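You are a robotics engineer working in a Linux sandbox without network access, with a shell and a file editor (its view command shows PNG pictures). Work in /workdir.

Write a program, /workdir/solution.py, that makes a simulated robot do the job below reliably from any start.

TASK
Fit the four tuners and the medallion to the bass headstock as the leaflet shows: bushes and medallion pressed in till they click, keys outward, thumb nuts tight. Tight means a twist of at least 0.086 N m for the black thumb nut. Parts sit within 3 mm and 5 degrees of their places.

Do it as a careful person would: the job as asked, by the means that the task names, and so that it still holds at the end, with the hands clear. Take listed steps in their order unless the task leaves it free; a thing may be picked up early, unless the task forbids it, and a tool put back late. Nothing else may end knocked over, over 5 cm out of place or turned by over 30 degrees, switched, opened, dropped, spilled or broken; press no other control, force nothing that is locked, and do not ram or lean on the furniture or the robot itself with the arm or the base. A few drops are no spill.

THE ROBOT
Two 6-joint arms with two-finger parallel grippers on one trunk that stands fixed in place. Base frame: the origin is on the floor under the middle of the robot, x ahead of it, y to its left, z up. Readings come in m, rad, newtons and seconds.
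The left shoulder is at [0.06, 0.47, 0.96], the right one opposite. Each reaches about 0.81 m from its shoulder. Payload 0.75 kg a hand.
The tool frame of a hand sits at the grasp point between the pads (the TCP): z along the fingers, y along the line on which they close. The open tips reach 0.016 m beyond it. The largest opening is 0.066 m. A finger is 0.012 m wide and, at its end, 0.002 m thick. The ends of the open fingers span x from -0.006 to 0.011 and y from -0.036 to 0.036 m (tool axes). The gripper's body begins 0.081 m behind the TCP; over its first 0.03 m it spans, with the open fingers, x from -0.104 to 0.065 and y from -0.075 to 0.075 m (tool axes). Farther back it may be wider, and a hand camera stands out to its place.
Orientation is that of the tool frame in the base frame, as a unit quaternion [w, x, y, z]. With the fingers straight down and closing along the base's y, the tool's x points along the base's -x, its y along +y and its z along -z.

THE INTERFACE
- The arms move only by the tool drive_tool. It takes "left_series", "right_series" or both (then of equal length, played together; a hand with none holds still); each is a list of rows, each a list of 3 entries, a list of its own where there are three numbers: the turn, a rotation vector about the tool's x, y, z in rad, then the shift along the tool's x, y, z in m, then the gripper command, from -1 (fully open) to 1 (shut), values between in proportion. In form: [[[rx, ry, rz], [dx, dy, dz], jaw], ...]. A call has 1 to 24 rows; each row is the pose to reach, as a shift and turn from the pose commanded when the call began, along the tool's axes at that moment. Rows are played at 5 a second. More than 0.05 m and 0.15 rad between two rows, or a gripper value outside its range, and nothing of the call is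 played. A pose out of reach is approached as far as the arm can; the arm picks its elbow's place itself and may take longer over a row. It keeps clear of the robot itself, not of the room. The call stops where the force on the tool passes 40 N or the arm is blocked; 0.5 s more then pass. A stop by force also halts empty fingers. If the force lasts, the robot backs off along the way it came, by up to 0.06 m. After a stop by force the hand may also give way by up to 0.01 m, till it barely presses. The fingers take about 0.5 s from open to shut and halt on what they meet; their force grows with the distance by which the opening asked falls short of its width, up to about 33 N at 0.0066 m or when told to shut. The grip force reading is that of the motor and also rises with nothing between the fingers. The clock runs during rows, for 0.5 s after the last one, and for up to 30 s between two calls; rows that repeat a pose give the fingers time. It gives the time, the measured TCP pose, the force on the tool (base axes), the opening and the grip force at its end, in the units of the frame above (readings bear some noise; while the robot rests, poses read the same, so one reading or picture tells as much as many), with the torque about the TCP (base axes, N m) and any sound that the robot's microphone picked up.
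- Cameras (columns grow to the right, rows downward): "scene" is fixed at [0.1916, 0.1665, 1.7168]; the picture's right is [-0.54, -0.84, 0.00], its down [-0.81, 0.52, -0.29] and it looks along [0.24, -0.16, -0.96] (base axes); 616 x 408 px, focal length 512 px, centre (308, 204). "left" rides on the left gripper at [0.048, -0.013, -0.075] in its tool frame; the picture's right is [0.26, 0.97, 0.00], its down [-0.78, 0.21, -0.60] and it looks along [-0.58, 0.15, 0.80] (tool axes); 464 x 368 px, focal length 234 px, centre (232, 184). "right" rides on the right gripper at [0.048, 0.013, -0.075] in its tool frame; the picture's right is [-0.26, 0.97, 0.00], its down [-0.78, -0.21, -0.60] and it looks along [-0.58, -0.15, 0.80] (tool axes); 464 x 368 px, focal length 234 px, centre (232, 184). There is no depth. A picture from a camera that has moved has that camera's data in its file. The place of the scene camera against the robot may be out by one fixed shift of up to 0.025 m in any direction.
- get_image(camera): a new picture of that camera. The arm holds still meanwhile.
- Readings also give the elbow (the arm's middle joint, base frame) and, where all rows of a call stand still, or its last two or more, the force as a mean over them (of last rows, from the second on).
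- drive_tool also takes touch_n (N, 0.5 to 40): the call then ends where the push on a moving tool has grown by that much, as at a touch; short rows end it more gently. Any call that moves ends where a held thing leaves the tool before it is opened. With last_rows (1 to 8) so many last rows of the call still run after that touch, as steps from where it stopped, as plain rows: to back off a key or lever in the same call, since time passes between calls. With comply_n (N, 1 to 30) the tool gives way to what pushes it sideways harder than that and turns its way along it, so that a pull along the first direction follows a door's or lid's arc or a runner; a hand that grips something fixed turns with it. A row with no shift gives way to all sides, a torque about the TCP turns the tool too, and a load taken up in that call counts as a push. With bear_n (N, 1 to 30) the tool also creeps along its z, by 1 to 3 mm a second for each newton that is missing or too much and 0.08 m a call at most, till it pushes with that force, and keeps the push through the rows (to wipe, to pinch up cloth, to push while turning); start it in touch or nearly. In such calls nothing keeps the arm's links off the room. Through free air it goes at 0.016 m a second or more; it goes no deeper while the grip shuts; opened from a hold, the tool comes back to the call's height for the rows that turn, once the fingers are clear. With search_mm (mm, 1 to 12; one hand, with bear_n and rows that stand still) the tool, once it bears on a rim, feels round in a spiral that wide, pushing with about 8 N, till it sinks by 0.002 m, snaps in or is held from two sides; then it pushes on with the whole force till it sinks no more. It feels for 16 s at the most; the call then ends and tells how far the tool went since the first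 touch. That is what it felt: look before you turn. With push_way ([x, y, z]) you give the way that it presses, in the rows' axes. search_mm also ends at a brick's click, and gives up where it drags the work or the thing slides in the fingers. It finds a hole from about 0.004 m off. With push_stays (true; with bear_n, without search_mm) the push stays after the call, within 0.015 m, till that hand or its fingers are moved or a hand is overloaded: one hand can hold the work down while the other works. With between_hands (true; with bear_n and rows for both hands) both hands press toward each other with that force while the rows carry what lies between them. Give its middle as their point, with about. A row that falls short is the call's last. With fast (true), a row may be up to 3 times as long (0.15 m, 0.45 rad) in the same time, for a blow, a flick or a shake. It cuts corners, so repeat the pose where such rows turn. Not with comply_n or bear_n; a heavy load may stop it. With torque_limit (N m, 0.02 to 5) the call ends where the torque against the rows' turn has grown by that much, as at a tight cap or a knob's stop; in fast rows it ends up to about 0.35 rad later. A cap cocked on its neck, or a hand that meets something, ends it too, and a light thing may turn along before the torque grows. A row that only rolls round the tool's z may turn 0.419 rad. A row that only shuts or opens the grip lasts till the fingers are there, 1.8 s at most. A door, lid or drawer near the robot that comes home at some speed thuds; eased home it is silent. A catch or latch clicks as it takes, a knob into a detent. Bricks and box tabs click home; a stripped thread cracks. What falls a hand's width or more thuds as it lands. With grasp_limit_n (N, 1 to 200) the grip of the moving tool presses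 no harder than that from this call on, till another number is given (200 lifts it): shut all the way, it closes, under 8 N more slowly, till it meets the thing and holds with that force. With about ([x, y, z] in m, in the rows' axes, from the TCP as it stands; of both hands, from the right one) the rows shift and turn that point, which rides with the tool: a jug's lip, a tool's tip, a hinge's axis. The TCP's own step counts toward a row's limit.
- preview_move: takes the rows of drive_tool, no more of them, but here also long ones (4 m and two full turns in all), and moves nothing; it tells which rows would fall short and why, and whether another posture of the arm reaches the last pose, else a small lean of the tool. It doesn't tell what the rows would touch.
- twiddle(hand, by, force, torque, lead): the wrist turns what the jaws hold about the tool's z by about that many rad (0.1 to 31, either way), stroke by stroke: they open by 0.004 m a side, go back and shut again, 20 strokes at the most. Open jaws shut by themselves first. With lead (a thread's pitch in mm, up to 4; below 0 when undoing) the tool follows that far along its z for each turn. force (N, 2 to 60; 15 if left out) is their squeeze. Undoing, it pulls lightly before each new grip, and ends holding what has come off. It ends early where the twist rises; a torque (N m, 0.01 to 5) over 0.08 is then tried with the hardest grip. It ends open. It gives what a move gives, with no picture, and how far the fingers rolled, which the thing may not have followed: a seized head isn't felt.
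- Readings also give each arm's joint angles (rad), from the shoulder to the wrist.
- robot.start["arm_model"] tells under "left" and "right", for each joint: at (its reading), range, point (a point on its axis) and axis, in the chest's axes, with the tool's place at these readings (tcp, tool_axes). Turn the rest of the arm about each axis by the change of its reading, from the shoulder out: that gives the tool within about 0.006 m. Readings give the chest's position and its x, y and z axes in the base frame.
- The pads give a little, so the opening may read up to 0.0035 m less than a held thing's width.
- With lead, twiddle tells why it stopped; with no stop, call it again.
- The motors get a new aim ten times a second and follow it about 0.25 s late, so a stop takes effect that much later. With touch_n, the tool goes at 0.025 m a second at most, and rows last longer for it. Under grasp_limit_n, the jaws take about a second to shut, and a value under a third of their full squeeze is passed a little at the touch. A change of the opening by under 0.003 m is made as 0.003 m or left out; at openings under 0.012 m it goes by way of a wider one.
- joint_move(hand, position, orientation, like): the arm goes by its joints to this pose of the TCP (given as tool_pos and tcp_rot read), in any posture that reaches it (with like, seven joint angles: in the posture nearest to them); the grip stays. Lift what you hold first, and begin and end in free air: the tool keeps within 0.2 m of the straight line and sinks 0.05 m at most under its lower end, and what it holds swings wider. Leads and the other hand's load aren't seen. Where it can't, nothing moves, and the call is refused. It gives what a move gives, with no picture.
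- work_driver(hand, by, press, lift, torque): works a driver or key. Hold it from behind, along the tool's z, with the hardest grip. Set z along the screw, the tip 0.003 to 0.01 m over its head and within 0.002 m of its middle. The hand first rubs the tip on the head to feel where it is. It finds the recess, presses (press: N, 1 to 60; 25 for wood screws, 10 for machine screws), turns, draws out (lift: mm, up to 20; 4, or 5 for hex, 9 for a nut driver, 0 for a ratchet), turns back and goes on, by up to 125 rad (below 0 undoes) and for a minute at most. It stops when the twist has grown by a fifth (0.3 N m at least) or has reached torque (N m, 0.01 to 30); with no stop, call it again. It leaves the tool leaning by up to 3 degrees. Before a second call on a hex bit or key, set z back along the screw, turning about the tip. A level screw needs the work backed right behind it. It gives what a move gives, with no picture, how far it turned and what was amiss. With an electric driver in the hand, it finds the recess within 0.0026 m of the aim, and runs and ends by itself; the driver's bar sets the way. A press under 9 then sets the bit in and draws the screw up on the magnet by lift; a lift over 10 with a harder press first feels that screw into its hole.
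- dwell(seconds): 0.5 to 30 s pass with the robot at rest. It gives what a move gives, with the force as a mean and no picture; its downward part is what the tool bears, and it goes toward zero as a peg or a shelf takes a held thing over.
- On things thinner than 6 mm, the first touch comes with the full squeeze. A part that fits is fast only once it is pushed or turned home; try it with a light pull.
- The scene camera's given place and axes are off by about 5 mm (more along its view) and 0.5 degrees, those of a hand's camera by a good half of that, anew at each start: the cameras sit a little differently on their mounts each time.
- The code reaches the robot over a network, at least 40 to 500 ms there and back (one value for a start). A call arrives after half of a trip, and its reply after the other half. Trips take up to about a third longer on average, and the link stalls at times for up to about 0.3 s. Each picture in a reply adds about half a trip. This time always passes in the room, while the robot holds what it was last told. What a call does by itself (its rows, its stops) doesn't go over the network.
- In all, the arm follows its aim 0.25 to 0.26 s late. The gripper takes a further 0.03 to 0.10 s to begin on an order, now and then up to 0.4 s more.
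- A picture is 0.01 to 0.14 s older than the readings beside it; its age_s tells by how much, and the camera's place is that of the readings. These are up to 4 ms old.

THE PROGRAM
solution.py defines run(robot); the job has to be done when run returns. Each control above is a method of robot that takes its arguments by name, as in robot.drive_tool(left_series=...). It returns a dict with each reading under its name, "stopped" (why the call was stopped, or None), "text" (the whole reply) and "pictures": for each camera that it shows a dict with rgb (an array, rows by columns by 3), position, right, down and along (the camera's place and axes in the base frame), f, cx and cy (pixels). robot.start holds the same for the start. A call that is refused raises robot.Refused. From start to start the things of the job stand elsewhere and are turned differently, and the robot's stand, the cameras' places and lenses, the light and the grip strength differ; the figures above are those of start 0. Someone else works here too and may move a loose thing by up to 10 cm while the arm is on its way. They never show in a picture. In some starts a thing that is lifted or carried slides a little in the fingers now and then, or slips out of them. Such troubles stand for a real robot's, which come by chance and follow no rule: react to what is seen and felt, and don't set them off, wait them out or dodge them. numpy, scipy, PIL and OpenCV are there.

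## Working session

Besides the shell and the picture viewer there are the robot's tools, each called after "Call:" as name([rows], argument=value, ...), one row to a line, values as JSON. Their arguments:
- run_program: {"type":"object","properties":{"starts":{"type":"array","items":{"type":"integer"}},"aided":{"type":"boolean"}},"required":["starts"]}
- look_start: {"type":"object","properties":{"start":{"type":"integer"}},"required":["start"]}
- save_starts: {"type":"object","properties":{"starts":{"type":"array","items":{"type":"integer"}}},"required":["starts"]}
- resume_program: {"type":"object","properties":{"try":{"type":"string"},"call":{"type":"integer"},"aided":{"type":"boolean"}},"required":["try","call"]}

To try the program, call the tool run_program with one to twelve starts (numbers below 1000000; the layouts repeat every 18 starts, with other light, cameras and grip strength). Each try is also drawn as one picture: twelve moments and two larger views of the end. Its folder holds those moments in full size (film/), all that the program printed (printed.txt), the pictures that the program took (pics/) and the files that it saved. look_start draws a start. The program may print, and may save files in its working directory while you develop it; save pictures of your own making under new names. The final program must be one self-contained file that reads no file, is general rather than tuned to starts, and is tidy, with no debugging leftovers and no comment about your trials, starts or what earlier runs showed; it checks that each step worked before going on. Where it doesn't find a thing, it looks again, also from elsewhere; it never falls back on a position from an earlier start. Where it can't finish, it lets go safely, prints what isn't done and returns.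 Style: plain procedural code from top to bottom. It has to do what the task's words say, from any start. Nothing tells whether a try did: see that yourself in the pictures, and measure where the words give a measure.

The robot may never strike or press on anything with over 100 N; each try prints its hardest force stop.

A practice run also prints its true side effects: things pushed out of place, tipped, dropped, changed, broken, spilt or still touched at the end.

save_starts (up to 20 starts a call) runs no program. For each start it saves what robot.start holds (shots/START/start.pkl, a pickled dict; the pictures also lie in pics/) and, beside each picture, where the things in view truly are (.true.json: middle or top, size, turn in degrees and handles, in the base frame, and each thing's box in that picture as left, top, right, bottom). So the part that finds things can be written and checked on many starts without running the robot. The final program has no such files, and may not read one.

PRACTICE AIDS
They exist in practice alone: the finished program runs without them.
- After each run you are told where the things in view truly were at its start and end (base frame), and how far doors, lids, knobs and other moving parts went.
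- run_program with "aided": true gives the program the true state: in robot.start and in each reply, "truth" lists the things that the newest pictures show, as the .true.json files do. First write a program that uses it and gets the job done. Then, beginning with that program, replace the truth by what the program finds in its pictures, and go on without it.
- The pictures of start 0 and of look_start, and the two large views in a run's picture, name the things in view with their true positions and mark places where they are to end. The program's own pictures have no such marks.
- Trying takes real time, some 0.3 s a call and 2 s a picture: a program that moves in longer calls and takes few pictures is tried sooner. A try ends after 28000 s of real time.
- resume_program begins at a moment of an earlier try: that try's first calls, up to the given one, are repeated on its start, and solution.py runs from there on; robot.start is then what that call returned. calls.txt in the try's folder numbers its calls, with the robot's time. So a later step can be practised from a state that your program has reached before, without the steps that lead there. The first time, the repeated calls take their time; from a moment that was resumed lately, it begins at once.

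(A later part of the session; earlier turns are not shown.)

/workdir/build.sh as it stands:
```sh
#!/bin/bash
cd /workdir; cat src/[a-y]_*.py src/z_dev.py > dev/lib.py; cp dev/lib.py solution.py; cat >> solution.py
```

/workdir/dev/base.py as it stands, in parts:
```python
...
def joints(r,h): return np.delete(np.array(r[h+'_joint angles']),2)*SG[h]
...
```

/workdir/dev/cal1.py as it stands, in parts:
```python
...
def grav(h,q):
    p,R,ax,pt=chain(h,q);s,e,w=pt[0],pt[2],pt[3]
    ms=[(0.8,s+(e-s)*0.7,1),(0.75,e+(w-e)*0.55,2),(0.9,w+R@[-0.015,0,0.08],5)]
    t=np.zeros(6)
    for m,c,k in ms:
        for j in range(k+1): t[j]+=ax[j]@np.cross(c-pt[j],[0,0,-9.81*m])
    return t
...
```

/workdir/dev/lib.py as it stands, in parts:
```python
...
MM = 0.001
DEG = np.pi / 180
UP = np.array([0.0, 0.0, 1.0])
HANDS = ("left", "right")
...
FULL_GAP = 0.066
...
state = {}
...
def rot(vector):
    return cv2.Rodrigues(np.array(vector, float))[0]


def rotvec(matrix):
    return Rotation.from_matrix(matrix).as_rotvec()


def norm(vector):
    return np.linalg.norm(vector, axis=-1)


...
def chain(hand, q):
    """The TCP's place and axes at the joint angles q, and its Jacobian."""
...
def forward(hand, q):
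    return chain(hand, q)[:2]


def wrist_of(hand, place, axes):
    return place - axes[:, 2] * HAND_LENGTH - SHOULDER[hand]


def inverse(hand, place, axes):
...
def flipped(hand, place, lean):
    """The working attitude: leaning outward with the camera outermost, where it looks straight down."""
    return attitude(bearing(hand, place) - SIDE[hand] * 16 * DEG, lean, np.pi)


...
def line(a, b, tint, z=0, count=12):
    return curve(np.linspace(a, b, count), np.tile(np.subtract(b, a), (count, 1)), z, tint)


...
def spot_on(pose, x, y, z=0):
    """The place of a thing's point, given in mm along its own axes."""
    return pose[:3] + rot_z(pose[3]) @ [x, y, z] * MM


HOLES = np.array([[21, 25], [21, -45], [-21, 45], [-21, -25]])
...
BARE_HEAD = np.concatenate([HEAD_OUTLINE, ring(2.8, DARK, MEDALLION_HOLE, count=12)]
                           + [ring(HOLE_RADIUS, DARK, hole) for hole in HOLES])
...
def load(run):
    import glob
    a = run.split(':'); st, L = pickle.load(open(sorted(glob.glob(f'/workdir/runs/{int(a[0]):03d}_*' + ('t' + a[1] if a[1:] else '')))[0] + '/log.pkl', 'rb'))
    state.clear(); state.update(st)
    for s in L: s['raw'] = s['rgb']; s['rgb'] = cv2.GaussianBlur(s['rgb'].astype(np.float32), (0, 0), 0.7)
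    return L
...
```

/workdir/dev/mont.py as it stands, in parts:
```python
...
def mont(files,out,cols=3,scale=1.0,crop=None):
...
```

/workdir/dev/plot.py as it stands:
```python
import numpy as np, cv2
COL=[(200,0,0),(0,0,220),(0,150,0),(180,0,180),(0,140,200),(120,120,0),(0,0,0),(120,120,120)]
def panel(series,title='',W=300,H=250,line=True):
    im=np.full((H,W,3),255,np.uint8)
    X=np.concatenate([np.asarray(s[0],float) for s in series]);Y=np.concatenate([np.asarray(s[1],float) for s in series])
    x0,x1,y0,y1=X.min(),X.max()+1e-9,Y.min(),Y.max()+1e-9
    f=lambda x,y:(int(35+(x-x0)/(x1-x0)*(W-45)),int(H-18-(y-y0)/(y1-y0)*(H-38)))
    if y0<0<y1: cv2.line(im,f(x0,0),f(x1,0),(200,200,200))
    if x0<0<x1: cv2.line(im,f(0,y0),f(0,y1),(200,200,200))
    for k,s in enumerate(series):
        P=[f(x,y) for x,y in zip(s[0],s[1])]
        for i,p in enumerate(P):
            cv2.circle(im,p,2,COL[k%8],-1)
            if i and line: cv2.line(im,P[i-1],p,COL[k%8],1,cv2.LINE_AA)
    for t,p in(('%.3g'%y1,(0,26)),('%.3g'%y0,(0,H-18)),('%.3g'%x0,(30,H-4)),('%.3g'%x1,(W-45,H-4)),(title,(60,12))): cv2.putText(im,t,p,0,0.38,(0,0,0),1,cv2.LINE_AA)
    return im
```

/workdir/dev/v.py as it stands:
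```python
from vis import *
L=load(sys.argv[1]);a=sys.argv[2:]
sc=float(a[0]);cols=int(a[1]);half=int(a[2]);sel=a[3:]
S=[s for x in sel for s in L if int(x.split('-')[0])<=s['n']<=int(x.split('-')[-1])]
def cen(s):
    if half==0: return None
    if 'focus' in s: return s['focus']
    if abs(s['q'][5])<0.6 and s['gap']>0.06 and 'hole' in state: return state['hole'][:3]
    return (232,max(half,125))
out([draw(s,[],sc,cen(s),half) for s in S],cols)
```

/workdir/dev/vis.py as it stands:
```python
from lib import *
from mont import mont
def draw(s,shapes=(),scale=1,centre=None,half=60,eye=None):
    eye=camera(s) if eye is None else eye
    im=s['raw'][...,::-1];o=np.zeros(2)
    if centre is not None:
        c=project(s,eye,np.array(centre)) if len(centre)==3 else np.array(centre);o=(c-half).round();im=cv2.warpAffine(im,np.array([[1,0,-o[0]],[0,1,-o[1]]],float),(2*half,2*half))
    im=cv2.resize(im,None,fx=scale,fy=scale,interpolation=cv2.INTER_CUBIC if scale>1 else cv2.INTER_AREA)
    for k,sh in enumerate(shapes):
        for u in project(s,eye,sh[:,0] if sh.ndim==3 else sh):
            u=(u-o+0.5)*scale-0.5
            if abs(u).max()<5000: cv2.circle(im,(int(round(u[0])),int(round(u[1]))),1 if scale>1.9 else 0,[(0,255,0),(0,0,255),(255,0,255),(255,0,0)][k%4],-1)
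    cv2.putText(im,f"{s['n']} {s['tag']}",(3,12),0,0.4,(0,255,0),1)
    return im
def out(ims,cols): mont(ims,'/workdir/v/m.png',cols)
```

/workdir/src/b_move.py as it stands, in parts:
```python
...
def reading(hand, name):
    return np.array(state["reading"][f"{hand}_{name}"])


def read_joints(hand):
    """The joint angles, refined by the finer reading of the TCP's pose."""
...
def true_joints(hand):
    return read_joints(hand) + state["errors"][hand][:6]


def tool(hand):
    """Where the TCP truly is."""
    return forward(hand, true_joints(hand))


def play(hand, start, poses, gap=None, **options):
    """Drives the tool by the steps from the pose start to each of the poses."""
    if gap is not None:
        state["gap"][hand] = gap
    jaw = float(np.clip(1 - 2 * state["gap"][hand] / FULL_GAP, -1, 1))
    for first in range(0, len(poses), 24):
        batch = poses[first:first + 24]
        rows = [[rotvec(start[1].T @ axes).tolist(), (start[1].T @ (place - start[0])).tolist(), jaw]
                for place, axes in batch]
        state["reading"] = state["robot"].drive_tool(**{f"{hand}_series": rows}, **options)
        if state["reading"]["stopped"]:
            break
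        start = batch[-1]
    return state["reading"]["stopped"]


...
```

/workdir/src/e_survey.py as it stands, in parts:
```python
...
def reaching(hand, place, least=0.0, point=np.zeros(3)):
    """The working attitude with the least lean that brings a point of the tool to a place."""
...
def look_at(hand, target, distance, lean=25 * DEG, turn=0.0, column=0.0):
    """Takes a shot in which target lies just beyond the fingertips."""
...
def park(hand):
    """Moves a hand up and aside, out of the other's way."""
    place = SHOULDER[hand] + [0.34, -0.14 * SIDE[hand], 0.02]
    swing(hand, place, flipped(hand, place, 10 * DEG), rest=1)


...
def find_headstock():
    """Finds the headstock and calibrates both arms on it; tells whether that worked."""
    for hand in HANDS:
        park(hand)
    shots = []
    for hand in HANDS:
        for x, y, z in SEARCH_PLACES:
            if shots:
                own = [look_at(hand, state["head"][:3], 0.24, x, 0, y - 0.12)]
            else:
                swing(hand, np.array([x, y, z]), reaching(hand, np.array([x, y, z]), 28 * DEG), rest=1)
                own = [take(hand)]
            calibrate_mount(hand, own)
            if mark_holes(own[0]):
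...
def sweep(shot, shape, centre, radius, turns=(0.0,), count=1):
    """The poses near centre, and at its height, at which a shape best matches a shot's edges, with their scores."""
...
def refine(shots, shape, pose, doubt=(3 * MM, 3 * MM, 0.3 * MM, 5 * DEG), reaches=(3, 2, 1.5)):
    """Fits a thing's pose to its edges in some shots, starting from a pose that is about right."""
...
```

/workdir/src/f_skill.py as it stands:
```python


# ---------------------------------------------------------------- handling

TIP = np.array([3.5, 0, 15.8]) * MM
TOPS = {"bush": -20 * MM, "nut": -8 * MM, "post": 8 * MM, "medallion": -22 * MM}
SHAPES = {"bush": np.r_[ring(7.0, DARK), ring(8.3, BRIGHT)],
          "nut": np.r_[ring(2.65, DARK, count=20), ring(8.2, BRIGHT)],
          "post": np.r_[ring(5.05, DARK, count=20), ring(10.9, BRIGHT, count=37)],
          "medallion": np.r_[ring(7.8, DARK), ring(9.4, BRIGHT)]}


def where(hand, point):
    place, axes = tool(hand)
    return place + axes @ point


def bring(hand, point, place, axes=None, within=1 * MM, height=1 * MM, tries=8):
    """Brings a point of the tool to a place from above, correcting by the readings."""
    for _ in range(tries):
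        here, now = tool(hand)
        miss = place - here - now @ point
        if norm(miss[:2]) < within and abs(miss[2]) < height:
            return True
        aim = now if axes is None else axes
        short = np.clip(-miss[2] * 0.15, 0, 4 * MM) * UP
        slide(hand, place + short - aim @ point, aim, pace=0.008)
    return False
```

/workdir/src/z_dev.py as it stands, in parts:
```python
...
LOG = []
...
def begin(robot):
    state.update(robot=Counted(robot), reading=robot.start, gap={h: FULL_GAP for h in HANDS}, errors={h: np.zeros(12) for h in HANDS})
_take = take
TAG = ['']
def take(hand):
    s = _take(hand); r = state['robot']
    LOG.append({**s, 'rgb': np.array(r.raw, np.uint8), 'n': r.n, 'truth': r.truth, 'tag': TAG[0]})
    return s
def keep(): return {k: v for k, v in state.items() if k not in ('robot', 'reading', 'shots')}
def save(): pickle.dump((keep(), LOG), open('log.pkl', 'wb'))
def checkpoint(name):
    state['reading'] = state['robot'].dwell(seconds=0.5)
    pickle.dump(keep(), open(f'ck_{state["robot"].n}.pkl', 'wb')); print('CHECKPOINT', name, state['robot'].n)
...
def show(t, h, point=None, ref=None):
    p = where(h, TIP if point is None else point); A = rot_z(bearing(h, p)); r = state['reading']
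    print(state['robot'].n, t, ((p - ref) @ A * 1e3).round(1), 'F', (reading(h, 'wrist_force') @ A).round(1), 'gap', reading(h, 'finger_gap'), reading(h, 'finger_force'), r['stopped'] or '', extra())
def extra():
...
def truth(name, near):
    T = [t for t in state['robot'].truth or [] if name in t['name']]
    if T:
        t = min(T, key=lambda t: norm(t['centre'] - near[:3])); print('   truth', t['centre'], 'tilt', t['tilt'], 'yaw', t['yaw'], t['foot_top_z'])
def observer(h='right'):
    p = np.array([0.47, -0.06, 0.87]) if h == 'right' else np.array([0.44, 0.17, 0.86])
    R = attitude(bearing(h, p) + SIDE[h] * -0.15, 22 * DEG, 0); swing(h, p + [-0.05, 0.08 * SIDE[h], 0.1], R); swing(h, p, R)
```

View /workdir/v/m.png

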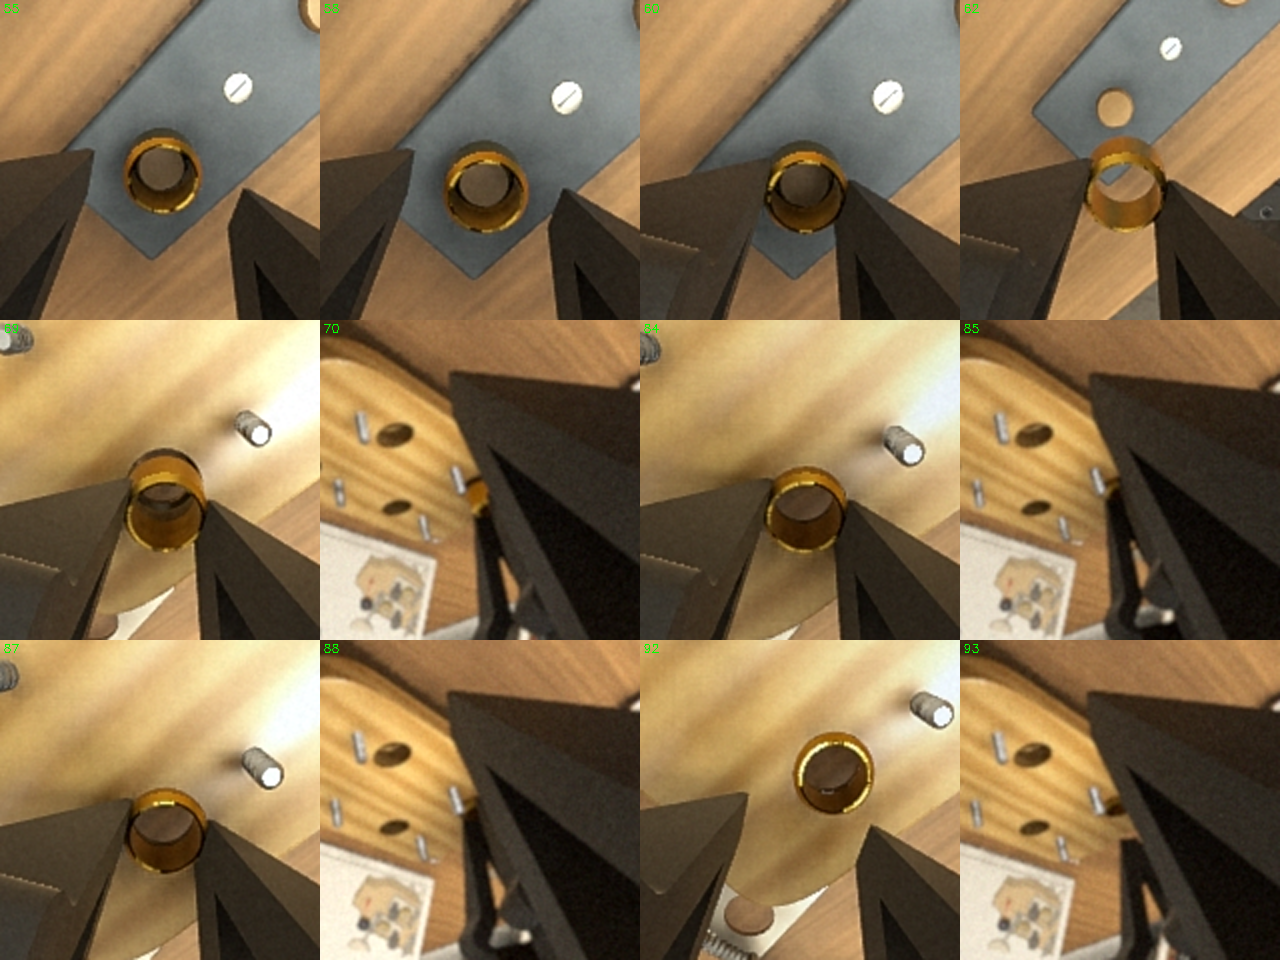

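```bash
cd /workdir/src; python3 - <<'E'
s=open('b_move.py').read()
a=s.index('def play')
s=s[:a]+'''def aim(hand):
    """The true joint angles that the arm was last told to take."""
    return inverse(hand, *state["told"][hand]) + state["errors"][hand][:6]


def reset_aim(hand, rise=0.0):
    """Tells the arm to stay where it is, so that its aim is known again."""
    place, axes = forward(hand, read_joints(hand))
    state["told"][hand] = (place + UP * rise, axes)
    state["reading"] = state["robot"].joint_move(hand=hand, position=(place + UP * rise).tolist(),
                                                 orientation=np.roll(Rotation.from_matrix(axes).as_quat(), 1).tolist())


def play(hand, aims, gap=None, **options):
    """Drives the arm through a list of true joint angles."""
    if gap is not None:
        state["gap"][hand] = gap
    jaw = float(np.clip(1 - 2 * state["gap"][hand] / FULL_GAP, -1, 1))
    poses = [forward(hand, q - state["errors"][hand][:6]) for q in aims]
    for first in range(0, len(poses), 24):
        (start, frame), batch = state["told"][hand], poses[first:first + 24]
        rows = [[rotvec(frame.T @ axes).tolist(), (frame.T @ (place - start)).tolist(), jaw] for place, axes in batch]
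        state["reading"] = state["robot"].drive_tool(**{f"{hand}_series": rows}, **options)
        state["told"][hand] = batch[-1]
        if state["reading"]["stopped"]:
            break
    return state["reading"]["stopped"]


def follow(hand, path, pace, rest=0, **options):
    """Follows path, which gives true joint angles for 0 to 1, in rows no longer than pace."""
    count = 1
    while True:
        aims = [path(s) for s in np.linspace(0, 1, count + 1)]
        poses = [forward(hand, q) for q in aims]
        need = max(max(norm(a[0] - b[0]) / pace, norm(rotvec(a[1].T @ b[1])) / 0.13)
                   for a, b in zip(poses, poses[1:]))
        if need <= 1:
            return play(hand, aims[1:] + aims[-1:] * rest, **options)
        count = max(count + 1, int(count * need))


def turn_joints(hand, goal, pace=0.04, **options):
    start = aim(hand)
    return follow(hand, lambda s: start + (goal - start) * s, pace, **options)


def swing(hand, place, axes, **options):
    """Goes to a pose by the joints."""
    return turn_joints(hand, inverse(hand, place, axes), **options)


def slide(hand, place, axes=None, pace=0.01, **options):
    """Goes to a pose in a straight line."""
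    here, now = forward(hand, aim(hand))
    turn = np.zeros(3) if axes is None else rotvec(axes @ now.T)
    return follow(hand, lambda s: inverse(hand, here + (place - here) * s, rot(turn * s) @ now), pace, **options)


def set_gap(hand, gap, **options):
    play(hand, [aim(hand)], gap, **options)
    return float(reading(hand, "finger_gap"))


def nudge(hand, shift, point, **options):
    """Shifts a point of the tool a little by the shoulder and the wrist alone, which sideways step the finest."""
    _, axes, jacobian = chain(hand, true_joints(hand))
    moves = jacobian[:3] + np.cross(jacobian[3:].T, axes @ point).T
    change = np.zeros(6)
    used = [1, 3, 4, 5]
    change[used] = np.linalg.solve(np.vstack([moves, jacobian[5]])[:, used], np.r_[shift, 0])
    return turn_joints(hand, aim(hand) + change, 0.003, **options)


def shift(hand, by, pace=0.004, **options):
    return slide(hand, forward(hand, aim(hand))[0] + by, None, pace, **options)
'''
open('b_move.py','w').write(s)
s=open('f_skill.py').read()
a=s.index('def bring')
s=s[:a]+'''def bring(hand, point, place, axes=None, within=1 * MM, height=1 * MM, tries=8):
    """Brings a point of the tool to a place from above, correcting by the readings."""
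    if axes is not None:
        slide(hand, place + UP * 6 * MM - axes @ point, axes)
    for _ in range(tries):
        miss = place - where(hand, point)
        if norm(miss[:2]) < within and abs(miss[2]) < height:
            return True
        shift(hand, miss * 0.85)
    return False
'''
open('f_skill.py','w').write(s)
s=open('e_survey.py').read()
s=s.replace('''    for hand in HANDS:
        park(hand)
    shots = []''','''    for hand in HANDS:
        reset_aim(hand)
        park(hand)
    shots = []''')
open('e_survey.py','w').write(s)
s=open('z_dev.py').read()
s=s.replace("reading=robot.start, gap","reading=robot.start, told={}, gap")
s=s.replace("def keep()","""MOVES = []
_play = play
def play(hand, aims, gap=None, **o):
    q0 = true_joints(hand); a0 = aim(hand); r = _play(hand, aims, gap, **o)
    MOVES.append(dict(hand=hand, n=state['robot'].n, q0=q0, a0=a0, a=aim(hand), q=true_joints(hand), rows=len(aims), F=reading(hand, 'wrist_force'), T=reading(hand, 'ft_torque'), t=state['reading']['time'], tag=TAG[0]))
    if r: print('STOP', state['robot'].n, r)
    return r
def keep()""")
s=s.replace("def save(): pickle.dump((keep(), LOG), open('log.pkl', 'wb'))","def save(): pickle.dump((keep(), LOG), open('log.pkl', 'wb')); pickle.dump(MOVES, open('moves.pkl', 'wb'))")
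s=s.replace("'F', (reading(h, 'wrist_force') @ A).round(1),","'F', (reading(h, 'wrist_force') @ A).round(1), 'e', ((true_joints(h) - aim(h)) * 1e3).round().astype(int),")
s=s.replace("SIDE[h] * -0.15","SIDE[h] * -0.6")
open('z_dev.py','w').write(s)
E
cd ..; ./build.sh <<'E'
def run(robot):
    begin(robot)
    try:
        ok=find_headstock();S=state['shots'];H=state['head']
        print(ok,(H*1e3).round(1),np.array([np.median(abs(s['miss'])) for s in S]))
        checkpoint('cal')
        h='left';sh=SHAPES['bush']
        for k,y in((2,116),(0,49),(3,3),(1,-34)):
            hole=spot_on(H,*HOLES[k]);R=reaching(h,hole+UP*0.008,8*DEG,TIP);lean=np.arccos(-R[2,2]);print('lean',lean/DEG)
            p=spot_on(H,-171.5,y,-18.5)
            s=look_at(h,p,0.125,lean);q,c=sweep(s,sh,p,0.02)[0];q=refine([s],sh,q)
            p=q[:3];R=flipped(h,p,lean);set_gap(h,0.028)
            bring(h,TIP,p+UP*0.008,R,2*MM,3*MM);s=take(h);q=refine([s],sh,sweep(s,sh,p,0.005)[0][0]);print('bush',(q[:3]-p)*1e3);p=q[:3]
            bring(h,TIP,p-UP*0.0045);show('at',h,ref=p)
            set_gap(h,0)
            P,A=tool(h);pt=A.T@(p-P);pt[1]=0;foot=pt-A.T@UP*0.014
            slide(h,P+UP*0.08);show('up',h,ref=p);take(h);truth('bush',where(h,pt))
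            R=flipped(h,hole,lean);swing(h,hole+UP*0.045-R@foot,R)
            bring(h,foot,hole+UP*0.004,R,1*MM,2*MM);show('over',h,foot,hole);s=take(h);truth('bush',hole)
            H2=refine([s],BARE_HEAD,H,(MM,MM,MM,.3*DEG));print('head',(H2-H)*1e3);hole=spot_on(H2,*HOLES[k])
            bring(h,foot,hole+UP*0.001,None,0.5*MM,1*MM);show('over',h,foot,hole)
            for i in range(7):
                shift(h,(hole-where(h,foot))*[.7,.7,0]-UP*0.002);show('down',h,foot,hole)
            take(h);truth('bush',hole)
            set_gap(h,0.024);slide(h,tool(h)[0]+UP*0.025);show('up',h,TIP,hole);take(h);truth('bush',hole)
            heel=np.array([0,0,15.8])*MM;set_gap(h,0.013 if k in(2,1) else 0.008)
            bring(h,heel,hole+UP*0.008,None,0.6*MM,1.5*MM);show('over',h,heel,hole)
            J=chain(h,true_joints(h))[2];a0=aim(h);K=np.array([300,265,227,60,80,20.])
            for f in(5,10,15,20,25,30):
                turn_joints(h,a0+J[:3].T@(-UP*f)/K,0.005);show('press',h,heel,hole)
            take(h);truth('bush',hole)
            turn_joints(h,a0,0.01);shift(h,UP*0.06);take(h);truth('bush',hole);checkpoint('bush')
    finally: save()
E
```

```text
(no output)
```

Call:
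run_program(starts=[0], aided=true)

```text
start 0: the program ran to its end; ended at 274 s after 268 calls; force stops 0; side effects: none; picture: runs/013_start0/film.png
truly, at the start (base frame, m): tuner plate middle [0.455, 0.162, 0.746], turned -78.0 degrees; geared string post middle [0.441, -0.069, 0.769], turned -90.0 degrees; tuner plate middle [0.424, 0.283, 0.746], turned -104.0 degrees; geared string post middle [0.441, -0.123, 0.769], turned -90.0 degrees; tuner plate middle [0.574, 0.18, 0.746], turned -75.0 degrees; geared string post middle [0.441, -0.177, 0.769], turned -90.0 degrees; tuner plate middle [0.565, 0.317, 0.746], turned -90.0 degrees; geared string post middle [0.441, -0.231, 0.769], turned -90.0 degrees; brass bush middle [0.361, 0.18, 0.757], turned -90.0 degrees; black thumb nut middle [0.361, -0.07, 0.766], turned -90.0 degrees; brass bush middle [0.371, 0.113, 0.757], turned -92.0 degrees; black thumb nut middle [0.361, -0.12, 0.766], turned -90.0 degrees; brass bush middle [0.35, 0.067, 0.757], turned -94.0 degrees; black thumb nut middle [0.361, -0.17, 0.766], turned -90.0 degrees; brass bush middle [0.361, 0.03, 0.757], turned -90.0 degrees; black thumb nut middle [0.361, -0.22, 0.766], turned -90.0 degrees
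truly, at the end (base frame, m): tuner plate middle [0.455, 0.162, 0.746], turned -78.0 degrees; geared string post middle [0.441, -0.069, 0.769], turned -90.0 degrees; tuner plate middle [0.424, 0.283, 0.746], turned -104.0 degrees; geared string post middle [0.441, -0.123, 0.769], turned -90.0 degrees; tuner plate middle [0.574, 0.18, 0.746], turned -75.0 degrees; geared string post middle [0.441, -0.177, 0.769], turned -90.0 degrees; tuner plate middle [0.565, 0.317, 0.746], turned -90.0 degrees; geared string post middle [0.441, -0.231, 0.769], turned -90.0 degrees; black thumb nut middle [0.361, -0.07, 0.766], turned -90.0 degrees; brass bush middle [0.316, 0.076, 0.749], turned 5.0 degrees; black thumb nut middle [0.361, -0.12, 0.766], turned -90.0 degrees; brass bush middle [0.366, 0.081, 0.759], turned -38.0 degrees; black thumb nut middle [0.361, -0.17, 0.766], turned -90.0 degrees; brass bush middle [0.554, 0.017, 0.779], turned -31.0 degrees; black thumb nut middle [0.361, -0.22, 0.766], turned -90.0 degrees; round blue medallion middle [0.361, -0.02, 0.757], turned -90.0 degrees
.8 14.8] e [ -1 -19   6  -3 -15   4] gap 0.008 0.1  
203 press [-3.9  0.8 -0.4] F [-6.6 -0.9 17.9] e [ -1 -31  -1  -4 -17   2] gap 0.0078 0.1  
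204 press [-3.9  0.8 -0.3] F [-9.2 -0.6 22. ] e [ -1 -51   8  -4 -29   1] gap 0.0078 0.2  
   truth [0.512, 0.108, 0.781] tilt 0 yaw -88.0 [0.774, 0.788]
   truth [0.512, 0.108, 0.781] tilt 0 yaw -88.0 [0.774, 0.788]
CHECKPOINT bush 209
lean 22.000000000000014
bush [ 0.    0.22 -0.61]
220 at [ 0.8  0.2 -5.3] F [4.8 0.5 0.5] e [-4 15 -2  8  7 -8] gap 0.028 0.0  
222 up [-8.5 -1.3 50.8] F [ 0.9  0.3 -4.8] e [-1 36 15 -3 -6  3] gap 0.0166 33.1  
   truth [0.355, 0.036, 0.813] tilt 4 yaw -90.0 [0.806, 0.821]
228 over [-0.4 -0.2  3.6] F [-16.5  -1.1  -0.7] e [  0  -1  36   1 -12   1] gap 0.0166 33.6  
   truth [0.554, 0.017, 0.795] tilt 2 yaw -77.0 [0.788, 0.802]
head [ 0.09 -0.08 -0.1  -1.81]
237 over [-2.2  1.1 -2.3] F [-2.8 -0.7 -4.3] e [ 1 28 15  4 -9 -2] gap 0.0166 32.9  
238 down [-0.4 -0.3  3.8] F [-13.7  -1.6  -0.1] e [ 0 11 23  4 -6 -2] gap 0.0166 33.0  
239 down [ 0.6 -0.5  4.1] F [-3.7  0.1  0.9] e [-1  7 24  4 -7 -2] gap 0.0166 33.2  
240 down [ 0.6 -0.5  3.8] F [-13.9  -0.3   1.9] e [-1 10 13  4  1 -4] gap 0.0166 33.0  
241 down [ 1.2 -0.5  3.4] F [-7.2 -0.3  2.8] e [-2 13  2  5  6 -5] gap 0.0166 32.8  
242 down [ 0.3 -0.4 -1.5] F [13.1  1.   5.2] e [-2 19 -1  3  4 -3] gap 0.0166 32.7  
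243 down [ 0.5 -0.4 -1.6] F [11.2  0.7  6.8] e [-2 13  6  2  0 -3] gap 0.0166 33.4  
244 down [ 0.5 -0.4 -1.5] F [8.9 0.8 8.1] e [-2 14 -1  3  6 -2] gap 0.0166 32.3  
   truth [0.554, 0.016, 0.79] tilt 11 yaw -78.0 [0.781, 0.799]
247 up [-4.2 -1.6  4.9] F [23.3  1.6 -5. ] e [-2 39  2  2 -8  7] gap 0.0238 0.2  
   truth [0.554, 0.017, 0.78] tilt 71 yaw -51.0 [0.768, 0.793]
257 over [ 1.7 -0.1 10.1] F [8.6 0.8 1.1] e [ 1 22 -5 -1  4 -1] gap 0.0128 0.0  
258 press [-1.9  1.5  1. ] F [12.8  2.   3.8] e [ 3 13  7 -1 -9  2] gap 0.0131 1.6  
259 press [-3.5  1.6  1. ] F [-6.4  0.1  6. ] e [  3  -6  11  -1 -13   3] gap 0.013 0.3  
260 press [-3.4  1.7  0.8] F [-9.9 -0.9 14.2] e [  2  -7 -21   0   0   2] gap 0.0128 0.4  
261 press [-3.3  1.6  0.8] F [15.2  0.3 16.3] e [  2 -34   2  -1 -29   4] gap 0.013 0.8  
262 press [-3.6  1.6  0.8] F [-6.8 -0.8 20.9] e [  2 -47  -6  -5 -32  13] gap 0.0131 1.0  
263 press [-3.5  1.5  0.7] F [-3.7 -1.3 25.3] e [  2 -62  -8  -7 -41  14] gap 0.0131 1.4  
   truth [0.554, 0.017, 0.779] tilt 78 yaw -32.0 [0.766, 0.791]
   truth [0.554, 0.017, 0.779] tilt 79 yaw -31.0 [0.766, 0.791]
CHECKPOINT bush 268
```

```bash
cd /workdir; cut -c1-130 runs/013_start0/printed.txt | head -56; cd dev; python3 v.py 13 1.4 7 70 48-270
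```

```text
True [531.9  62.2 783.9 -11.7] [0.17 0.15 0.12 0.13 0.16 0.23 0.2  0.28 0.26 0.14 0.13 0.21 0.17 0.16 0.15]
CHECKPOINT cal 49
lean 8.000000000000027
bush [ 0.68 -0.84  0.57]
57 at [-0.2  0.9 -4.7] F [-5.4  0.7  2.4] e [ 3  5 14 -5  3 12] gap 0.028 0.1  
59 up [-7.8  0.5 60.4] F [-0.6  0.3 -4.9] e [ 0 27 14  1 -1 -1] gap 0.0163 32.8  
   truth [0.356, 0.185, 0.822] tilt 3 yaw -92.0 [0.814, 0.829]
66 over [ 0.4 -0.1  5. ] F [-11.9  -0.4   0.3] e [-3 11 12  4  3 -1] gap 0.0162 32.9  
   truth [0.512, 0.108, 0.794] tilt 0 yaw -88.0 [0.788, 0.801]
head [-0.05 -0.14 -0.29 -2.23]
75 over [-0.3 -0.3 -1.5] F [12.2 -0.5 -3.6] e [-4 33 -1  4 -6  1] gap 0.0162 32.6  
76 down [-0.4 -0.2 -1.4] F [ 4.6 -0.3 -4.2] e [-4 29 -1  4 -2  0] gap 0.0162 33.0  
77 down [-0.4 -0.2 -1.4] F [ 5.1  0.8 -2.1] e [-4 25  1  4  0  0] gap 0.0162 32.9  
78 down [-0.4 -0.2 -1.3] F [-4.5 -0.  -0.3] e [-4 21  1  4  4 -1] gap 0.0162 33.2  
79 down [-0.1 -0.3 -1.1] F [-12.3  -0.5   0.2] e [-4 17  1  4  7 -1] gap 0.0162 32.9  
80 down [ 0.1 -0.3 -1.1] F [-4.6 -0.1  1.2] e [-5 15 -1  4 11 -2] gap 0.0162 33.2  
81 down [-0.2 -0.3 -3.8] F [-9.9 -1.3  0.7] e [-5 17 -3  4 13 -2] gap 0.0162 33.3  
82 down [ 0.4  0.3 -4.7] F [-7.2 -0.3  1.8] e [-5 15 -4  4 13 -2] gap 0.0162 33.3  
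   truth [0.512, 0.108, 0.784] tilt 1 yaw -88.0 [0.777, 0.791]
85 up [-2.3  0.2  5.2] F [12.9  0.4 -2.7] e [-1 43 -1  4 -6  1] gap 0.0242 0.0  
   truth [0.512, 0.108, 0.781] tilt 0 yaw -89.0 [0.774, 0.788]
95 over [-0.2 -0.4 10.1] F [-10.7  -0.4  -1. ] e [-1 12 22  0 -7  1] gap 0.0131 0.1  
96 press [-1.1 -0.4  7.9] F [-8.5 -0.   1.1] e [-1  8  8  0  1  1] gap 0.0131 0.1  
97 press [-2.4 -0.   3.7] F [ 0.8 -0.9  4. ] e [-1  5  0  0  1  1] gap 0.0133 0.5  
98 press [-2.4 -0.   3.2] F [2.1 0.4 9.9] e [ 0 -5 -6 -1 -2  3] gap 0.0134 0.4  
99 press [-2.2 -0.1  2.7] F [ 7.3 -0.4 17. ] e [ -1 -16 -10  -1  -7   5] gap 0.0138 0.9  
100 press [-2.3 -0.1  2.7] F [ 3.8 -0.4 18.8] e [ -2 -27 -17   2  -9   5] gap 0.0138 1.7  
101 press [-2.2 -0.1  2.5] F [ 4.9  0.2 23.5] e [ -2 -38 -23   1 -11   5] gap 0.0138 1.8  
   truth [0.512, 0.108, 0.781] tilt 5 yaw -87.0 [0.773, 0.789]
   truth [0.512, 0.108, 0.781] tilt 0 yaw -88.0 [0.774, 0.788]
CHECKPOINT bush 106
lean 9.000000000000023
bush [-0.07  0.38 -0.43]
115 at [ 0.   0.8 -5.5] F [-6.3 -0.6  2.3] e [-2  7 13 -1  3  3] gap 0.0282 0.0  
117 up [-6.9  1.5 56.2] F [ 0.5  0.2 -5.3] e [-1 33 13  5 -3 -7] gap 0.0163 33.2  
   truth [0.367, 0.119, 0.818] tilt 1 yaw -92.0 [0.811, 0.825]
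123 over [-0.3  0.1  4.9] F [-16.6  -0.3   0. ] e [  2 -13  58  -1 -26   4] gap 0.0163 33.1  
   truth [0.554, 0.087, 0.797] tilt 0 yaw -82.0 [0.79, 0.803]
head [ 0.04  0.29  0.1  -4.65]
125 over [ 0.3 -0.3  1.3] F [-16.2  -0.3   0.8] e [  2  -4  42  -1 -17   3] gap 0.0163 32.8  
126 down [-0.3 -0.3  0. ] F [-13.5  -0.4   1.1] e [ 1 -2 34 -1 -9  0] gap 0.0163 33.2  
127 down [ 1.5 -0.5 -1.3] F [-15.8  -1.3   0.9] e [ 0  3 23 -1 -7  0] gap 0.0163 33.2  
128 down [ 2.8 -0.8 -1.2] F [10.5 -0.1  9. ] e [-1 12 -2  0  3 -1] gap 0.0163 33.3  
129 down [ 3.  -0.7 -1.3] F [12.9  0.2  9.4] e [ -1  14 -11   0   2  -4] gap 0.0163 33.2  
130 down [ 2.5 -0.7 -1.4] F [15.   0.3  9.1] e [ -3  12 -12   0  -2  -4] gap 0.0163 32.7  
131 down [ 1.7 -0.4 -2. ] F [14.2  0.4  8.4] e [ -3  12 -17   0   0  -3] gap 0.0163 32.9  
132 down [-0.7  0.2 -3.9] F [12.1  0.5  8.7] e [-2  7 -8  1 -2  1] gap 0.0163 33.4  
   truth [0.554, 0.087, 0.789] tilt 19 yaw -89.0 [0.779, 0.8]
135 up [-5.4 -1.3  1.3] F [27.1  0.6 -6.9] e [ -2  31  18   0 -35  17] gap 0.0248 2.0  
   truth [0.553, 0.089, 0.787] tilt 31 yaw -93.0 [0.775, 0.799]
143 over [ 0.1 -0.3  7.3] F [17.2  0.8  4.3] e [ -7  27 -14   3   5  -8] gap 0.0163 28.2  
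144 press [-2.3  0.5  5.9] F [-5.9 -0.2  3.4] e [ -5  -2  17   2 -15  -3] gap 0.0163 28.0  
145 press [-3.8  0.8  5.1] F [-2.3 -0.4 10.4] e [ -5 -10   4   2  -7   0] gap 0.0163 28.2  
146 press [-7.   1.9 -0.5] F [-11.2  -1.1  12.1] e [ -3 -15   1   0  -3   4] gap 0.0163 29.0  
147 press [-6.9  1.9 -0.7] F [ 8.9  0.8 18.7] e [ -3 -25  -8  -1  -4   4] gap 0.0163 28.9  
148 press [-6.8  1.9 -0.8] F [12.5  0.8 24.7] e [ -3 -47   5  -2 -22   4] gap 0.0163 28.7  
```

View /workdir/v/m.png

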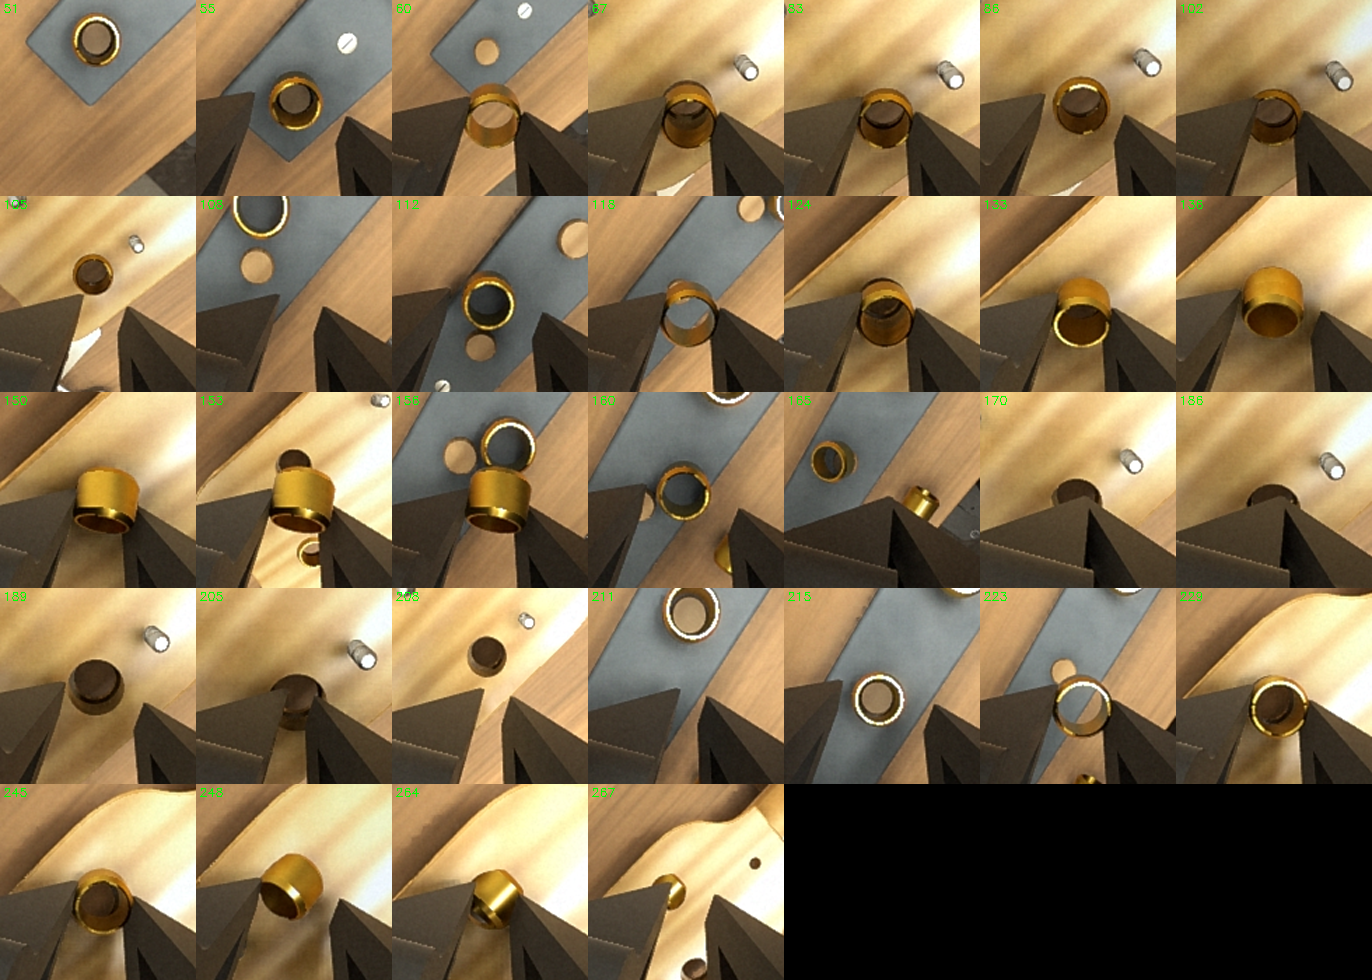

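```bash
cd /workdir; sed -n '/^def run/,$p' solution.py > dev/x_bush.py; ./build.sh <<'E'
def run(robot):
    begin(robot);rng=np.random.default_rng(0)
    for h in HANDS: reset_aim(h);park(h)
    for h,p,lean in(('left',[0.53,0.06,0.86],25),('left',[0.53,0.06,0.86],12),('left',[0.36,0.14,0.83],15),('right',[0.5,-0.04,0.88],22)):
        if h=='right': park('left')
        p=np.array(p);R=flipped(h,p,lean*DEG);TAG[0]='';swing(h,p+UP*0.03,R);slide(h,p,R);q0=aim(h);TAG[0]=f'{h} {lean} {norm(wrist_of(h,p,R)):.3f}'
        for k in range(70):
            turn_joints(h,q0+rng.uniform(-1,1,6)*[12,28,28,14,20,14]*1e-3,0.01)
    save()
E
cat > dev/fr5.py <<'E'
from lib import *
from cal1 import grav
import glob
from plot import panel
from mont import mont
P=[]
for f in sorted(glob.glob('../runs/014*/moves.pkl')):
    M=pickle.load(open(f,'rb'))
    for tag in sorted({m['tag'] for m in M}-{''}):
        B=[m for m in M if m['tag']==tag];e=np.array([m['q']-m['a'] for m in B])*1e3;d=np.array([m['q']-m['q0'] for m in B])*1e3
        s=f'{f[12:19]} {tag} g{grav(B[0]["hand"],B[0]["q"])[[1,2,4]]}'
        for j in range(6):
            a,b=e[d[:,j]>3,j],e[d[:,j]<-3,j];s+=' | %4.1f±%4.1f s%3.1f'%((a.mean()+b.mean())/2,(b.mean()-a.mean())/2,np.r_[a-a.mean(),b-b.mean()].std())
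            if len(P)<6 and ' 25' in tag: P.append(panel([(d[:,j]-e[:,j],d[:,j])],f'j{j}',W=430,H=260,line=False))
        print(s)
mont(P,'/workdir/v/m.png',3)
E
```

```text
(no output)
```

Call:
run_program(starts=[0,1,2])

```text
start 0: the program ran to its end; ended at 320 s after 293 calls; force stops 0; side effects: none; picture: runs/014_start0/film.png
truly, at the start (base frame, m): tuner plate middle [0.455, 0.162, 0.746], turned -78.0 degrees; geared string post middle [0.441, -0.069, 0.769], turned -90.0 degrees; tuner plate middle [0.424, 0.283, 0.746], turned -104.0 degrees; geared string post middle [0.441, -0.123, 0.769], turned -90.0 degrees; tuner plate middle [0.574, 0.18, 0.746], turned -75.0 degrees; geared string post middle [0.441, -0.177, 0.769], turned -90.0 degrees; tuner plate middle [0.565, 0.317, 0.746], turned -90.0 degrees; geared string post middle [0.441, -0.231, 0.769], turned -90.0 degrees; brass bush middle [0.361, 0.18, 0.757], turned -90.0 degrees; black thumb nut middle [0.361, -0.07, 0.766], turned -90.0 degrees; brass bush middle [0.371, 0.113, 0.757], turned -92.0 degrees; black thumb nut middle [0.361, -0.12, 0.766], turned -90.0 degrees; brass bush middle [0.35, 0.067, 0.757], turned -94.0 degrees; black thumb nut middle [0.361, -0.17, 0.766], turned -90.0 degrees; brass bush middle [0.361, 0.03, 0.757], turned -90.0 degrees; black thumb nut middle [0.361, -0.22, 0.766], turned -90.0 degrees
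truly, at the end (base frame, m): tuner plate middle [0.455, 0.162, 0.746], turned -78.0 degrees; geared string post middle [0.441, -0.069, 0.769], turned -90.0 degrees; tuner plate middle [0.424, 0.283, 0.746], turned -104.0 degrees; geared string post middle [0.441, -0.123, 0.769], turned -90.0 degrees; tuner plate middle [0.574, 0.18, 0.746], turned -75.0 degrees; geared string post middle [0.441, -0.177, 0.769], turned -90.0 degrees; tuner plate middle [0.565, 0.317, 0.746], turned -90.0 degrees; geared string post middle [0.441, -0.231, 0.769], turned -90.0 degrees; brass bush middle [0.361, 0.18, 0.757], turned -90.0 degrees; black thumb nut middle [0.361, -0.07, 0.766], turned -90.0 degrees; brass bush middle [0.371, 0.113, 0.757], turned -92.0 degrees; black thumb nut middle [0.361, -0.12, 0.766], turned -90.0 degrees; brass bush middle [0.35, 0.067, 0.757], turned -94.0 degrees; black thumb nut middle [0.361, -0.17, 0.766], turned -90.0 degrees; brass bush middle [0.361, 0.03, 0.757], turned -90.0 degrees; black thumb nut middle [0.361, -0.22, 0.766], turned -90.0 degrees

start 1: the program ran to its end; ended at 333 s after 293 calls; force stops 0; side effects: none; picture: runs/014_start1/film.png
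truly, at the start (base frame, m): tuner plate middle [0.461, 0.142, 0.746], turned -88.0 degrees; geared string post middle [0.441, -0.069, 0.769], turned -90.0 degrees; tuner plate middle [0.433, 0.295, 0.746], turned -68.0 degrees; geared string post middle [0.441, -0.123, 0.769], turned -90.0 degrees; tuner plate middle [0.568, 0.176, 0.746], turned -80.0 degrees; geared string post middle [0.441, -0.177, 0.769], turned -90.0 degrees; tuner plate middle [0.571, 0.329, 0.746], turned -76.0 degrees; geared string post middle [0.441, -0.231, 0.769], turned -90.0 degrees; brass bush middle [0.361, 0.18, 0.757], turned -91.0 degrees; black thumb nut middle [0.361, -0.07, 0.766], turned -90.0 degrees; brass bush middle [0.361, 0.13, 0.757], turned -90.0 degrees; black thumb nut middle [0.361, -0.12, 0.766], turned -90.0 degrees; brass bush middle [0.35, 0.097, 0.757], turned -88.0 degrees; black thumb nut middle [0.361, -0.17, 0.766], turned -90.0 degrees; brass bush middle [0.361, 0.03, 0.757], turned -90.0 degrees; black thumb nut middle [0.361, -0.22, 0.766], turned -90.0 degrees
truly, at the end (base frame, m): tuner plate middle [0.461, 0.142, 0.746], turned -88.0 degrees; geared string post middle [0.441, -0.069, 0.769], turned -90.0 degrees; tuner plate middle [0.433, 0.295, 0.746], turned -68.0 degrees; geared string post middle [0.441, -0.123, 0.769], turned -90.0 degrees; tuner plate middle [0.568, 0.176, 0.746], turned -80.0 degrees; geared string post middle [0.441, -0.177, 0.769], turned -90.0 degrees; tuner plate middle [0.571, 0.329, 0.746], turned -76.0 degrees; geared string post middle [0.441, -0.231, 0.769], turned -90.0 degrees; brass bush middle [0.361, 0.18, 0.757], turned -91.0 degrees; black thumb nut middle [0.361, -0.07, 0.766], turned -90.0 degrees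; brass bush middle [0.361, 0.13, 0.757], turned -90.0 degrees; black thumb nut middle [0.361, -0.12, 0.766], turned -90.0 degrees; brass bush middle [0.35, 0.097, 0.757], turned -88.0 degrees; black thumb nut middle [0.361, -0.17, 0.766], turned -90.0 degrees; brass bush middle [0.361, 0.03, 0.757], turned -90.0 degrees; black thumb nut middle [0.361, -0.22, 0.766], turned -90.0 degrees

start 2: the program ran to its end; ended at 388 s after 293 calls; force stops 0; side effects: none; picture: runs/014_start2/film.png
truly, at the start (base frame, m): tuner plate middle [0.46, 0.117, 0.746], turned -120.0 degrees; geared string post middle [0.441, -0.069, 0.769], turned -90.0 degrees; tuner plate middle [0.453, 0.282, 0.746], turned -59.0 degrees; geared string post middle [0.441, -0.123, 0.769], turned -90.0 degrees; tuner plate middle [0.574, 0.203, 0.746], turned -89.0 degrees; geared string post middle [0.441, -0.177, 0.769], turned -90.0 degrees; tuner plate middle [0.614, 0.334, 0.746], turned -62.0 degrees; geared string post middle [0.441, -0.231, 0.769], turned -90.0 degrees; brass bush middle [0.361, 0.18, 0.757], turned -90.0 degrees; black thumb nut middle [0.361, -0.07, 0.766], turned -90.0 degrees; brass bush middle [0.354, 0.115, 0.757], turned -93.0 degrees; black thumb nut middle [0.361, -0.12, 0.766], turned -90.0 degrees; brass bush middle [0.361, 0.08, 0.757], turned -90.0 degrees; black thumb nut middle [0.361, -0.17, 0.766], turned -90.0 degrees; brass bush middle [0.361, 0.03, 0.757], turned -90.0 degrees; black thumb nut middle [0.361, -0.22, 0.766], turned -90.0 degrees
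truly, at the end (base frame, m): tuner plate middle [0.46, 0.117, 0.746], turned -120.0 degrees; geared string post middle [0.441, -0.069, 0.769], turned -90.0 degrees; tuner plate middle [0.453, 0.282, 0.746], turned -59.0 degrees; geared string post middle [0.441, -0.123, 0.769], turned -90.0 degrees; tuner plate middle [0.574, 0.203, 0.746], turned -89.0 degrees; geared string post middle [0.441, -0.177, 0.769], turned -90.0 degrees; tuner plate middle [0.614, 0.334, 0.746], turned -62.0 degrees; geared string post middle [0.441, -0.231, 0.769], turned -90.0 degrees; brass bush middle [0.361, 0.18, 0.757], turned -90.0 degrees; black thumb nut middle [0.361, -0.07, 0.766], turned -90.0 degrees; brass bush middle [0.354, 0.115, 0.757], turned -93.0 degrees; black thumb nut middle [0.361, -0.12, 0.766], turned -90.0 degrees; brass bush middle [0.361, 0.08, 0.757], turned -90.0 degrees; black thumb nut middle [0.361, -0.17, 0.766], turned -90.0 degrees; brass bush middle [0.361, 0.03, 0.757], turned -90.0 degrees; black thumb nut middle [0.361, -0.22, 0.766], turned -90.0 degrees
```

```bash
cd /workdir/dev; python3 fr5.py
```

```text
start0/ left 12 0.592 g[10.0321  3.8518  0.0017] | -0.1± 1.6 s1.9 | 18.8± 9.3 s8.8 | 17.9± 1.4 s12.1 | -1.0± 2.1 s2.6 | -6.2± 2.3 s8.7 |  0.9± 1.9 s2.7
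start0/ left 15 0.402 g[6.6371 2.9749 0.0566] |  1.4± 2.1 s2.1 | 16.0±11.8 s3.0 | 10.2± 7.4 s3.6 | -1.7± 1.1 s4.1 | -3.2± 1.6 s3.6 |  4.1± 0.4 s4.5
start0/ left 25 0.549 g[9.4357 3.8551 0.1546] |  0.1± 2.0 s1.5 | 22.0±15.5 s6.5 | 10.8± 5.0 s5.9 | -0.3± 1.4 s3.3 | -1.7± 2.0 s5.0 |  0.4± 0.5 s3.1
start0/ right 22 0.554 g[9.3663 3.8691 0.1157] |  0.2± 2.3 s1.6 | 24.7±16.6 s3.9 |  7.4± 3.7 s6.1 | -1.2± 2.8 s3.0 |  0.9± 1.4 s4.7 | -0.8± 1.4 s3.5
start1/ left 12 0.592 g[10.0271  3.8299 -0.0128] |  1.2± 2.2 s1.4 | 21.5±11.3 s6.8 | 16.7± 0.3 s11.7 | -0.5± 2.1 s2.0 | -5.3± 0.8 s6.9 |  2.8± 2.1 s2.8
start1/ left 15 0.402 g[6.6602 2.9814 0.0521] |  2.1± 3.1 s2.1 | 17.2±12.1 s3.1 | 10.7± 6.6 s4.5 | -2.9± 0.7 s4.4 | -2.9± 2.8 s3.8 |  5.8±-0.4 s4.4
start1/ left 25 0.549 g[9.4184 3.8605 0.158 ] |  0.5± 1.9 s1.6 | 23.0±15.3 s3.3 | 11.5± 7.2 s5.9 |  0.3± 2.1 s2.9 | -2.5± 2.0 s4.0 |  1.9± 0.8 s3.5
start1/ right 22 0.554 g[9.3483 3.8733 0.1183] |  0.3± 2.1 s1.6 | 22.7±13.4 s7.0 |  7.6± 5.2 s5.5 | -1.3± 2.1 s2.7 |  1.1± 2.4 s5.3 | -0.6± 1.3 s3.1
start2/ left 12 0.592 g[10.0044  3.8478  0.0008] |  0.6± 2.1 s1.1 | 20.2± 8.1 s10.6 | 13.6± 2.4 s9.4 | -1.1± 2.3 s2.6 | -3.8±-0.2 s5.8 |  2.1± 1.9 s2.5
start2/ left 15 0.402 g[6.6497 2.9803 0.053 ] |  2.1± 3.0 s1.5 | 16.2±12.1 s2.2 | 10.4± 6.8 s3.6 | -2.4± 2.0 s3.3 | -3.1± 2.4 s3.8 |  5.3± 0.0 s4.1
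start2/ left 25 0.549 g[9.4418 3.8643 0.1576] |  0.4± 2.8 s1.5 | 23.1±15.8 s2.9 | 10.5± 6.6 s4.7 | -0.3± 2.1 s2.8 | -2.7± 1.1 s4.4 |  0.8± 1.1 s3.2
start2/ right 22 0.554 g[9.34   3.8709 0.1163] |  0.5± 1.8 s1.4 | 22.7±15.6 s2.2 |  8.8± 4.8 s4.1 | -1.4± 1.8 s2.3 |  0.1± 1.0 s4.0 |  0.7± 1.0 s3.2
```

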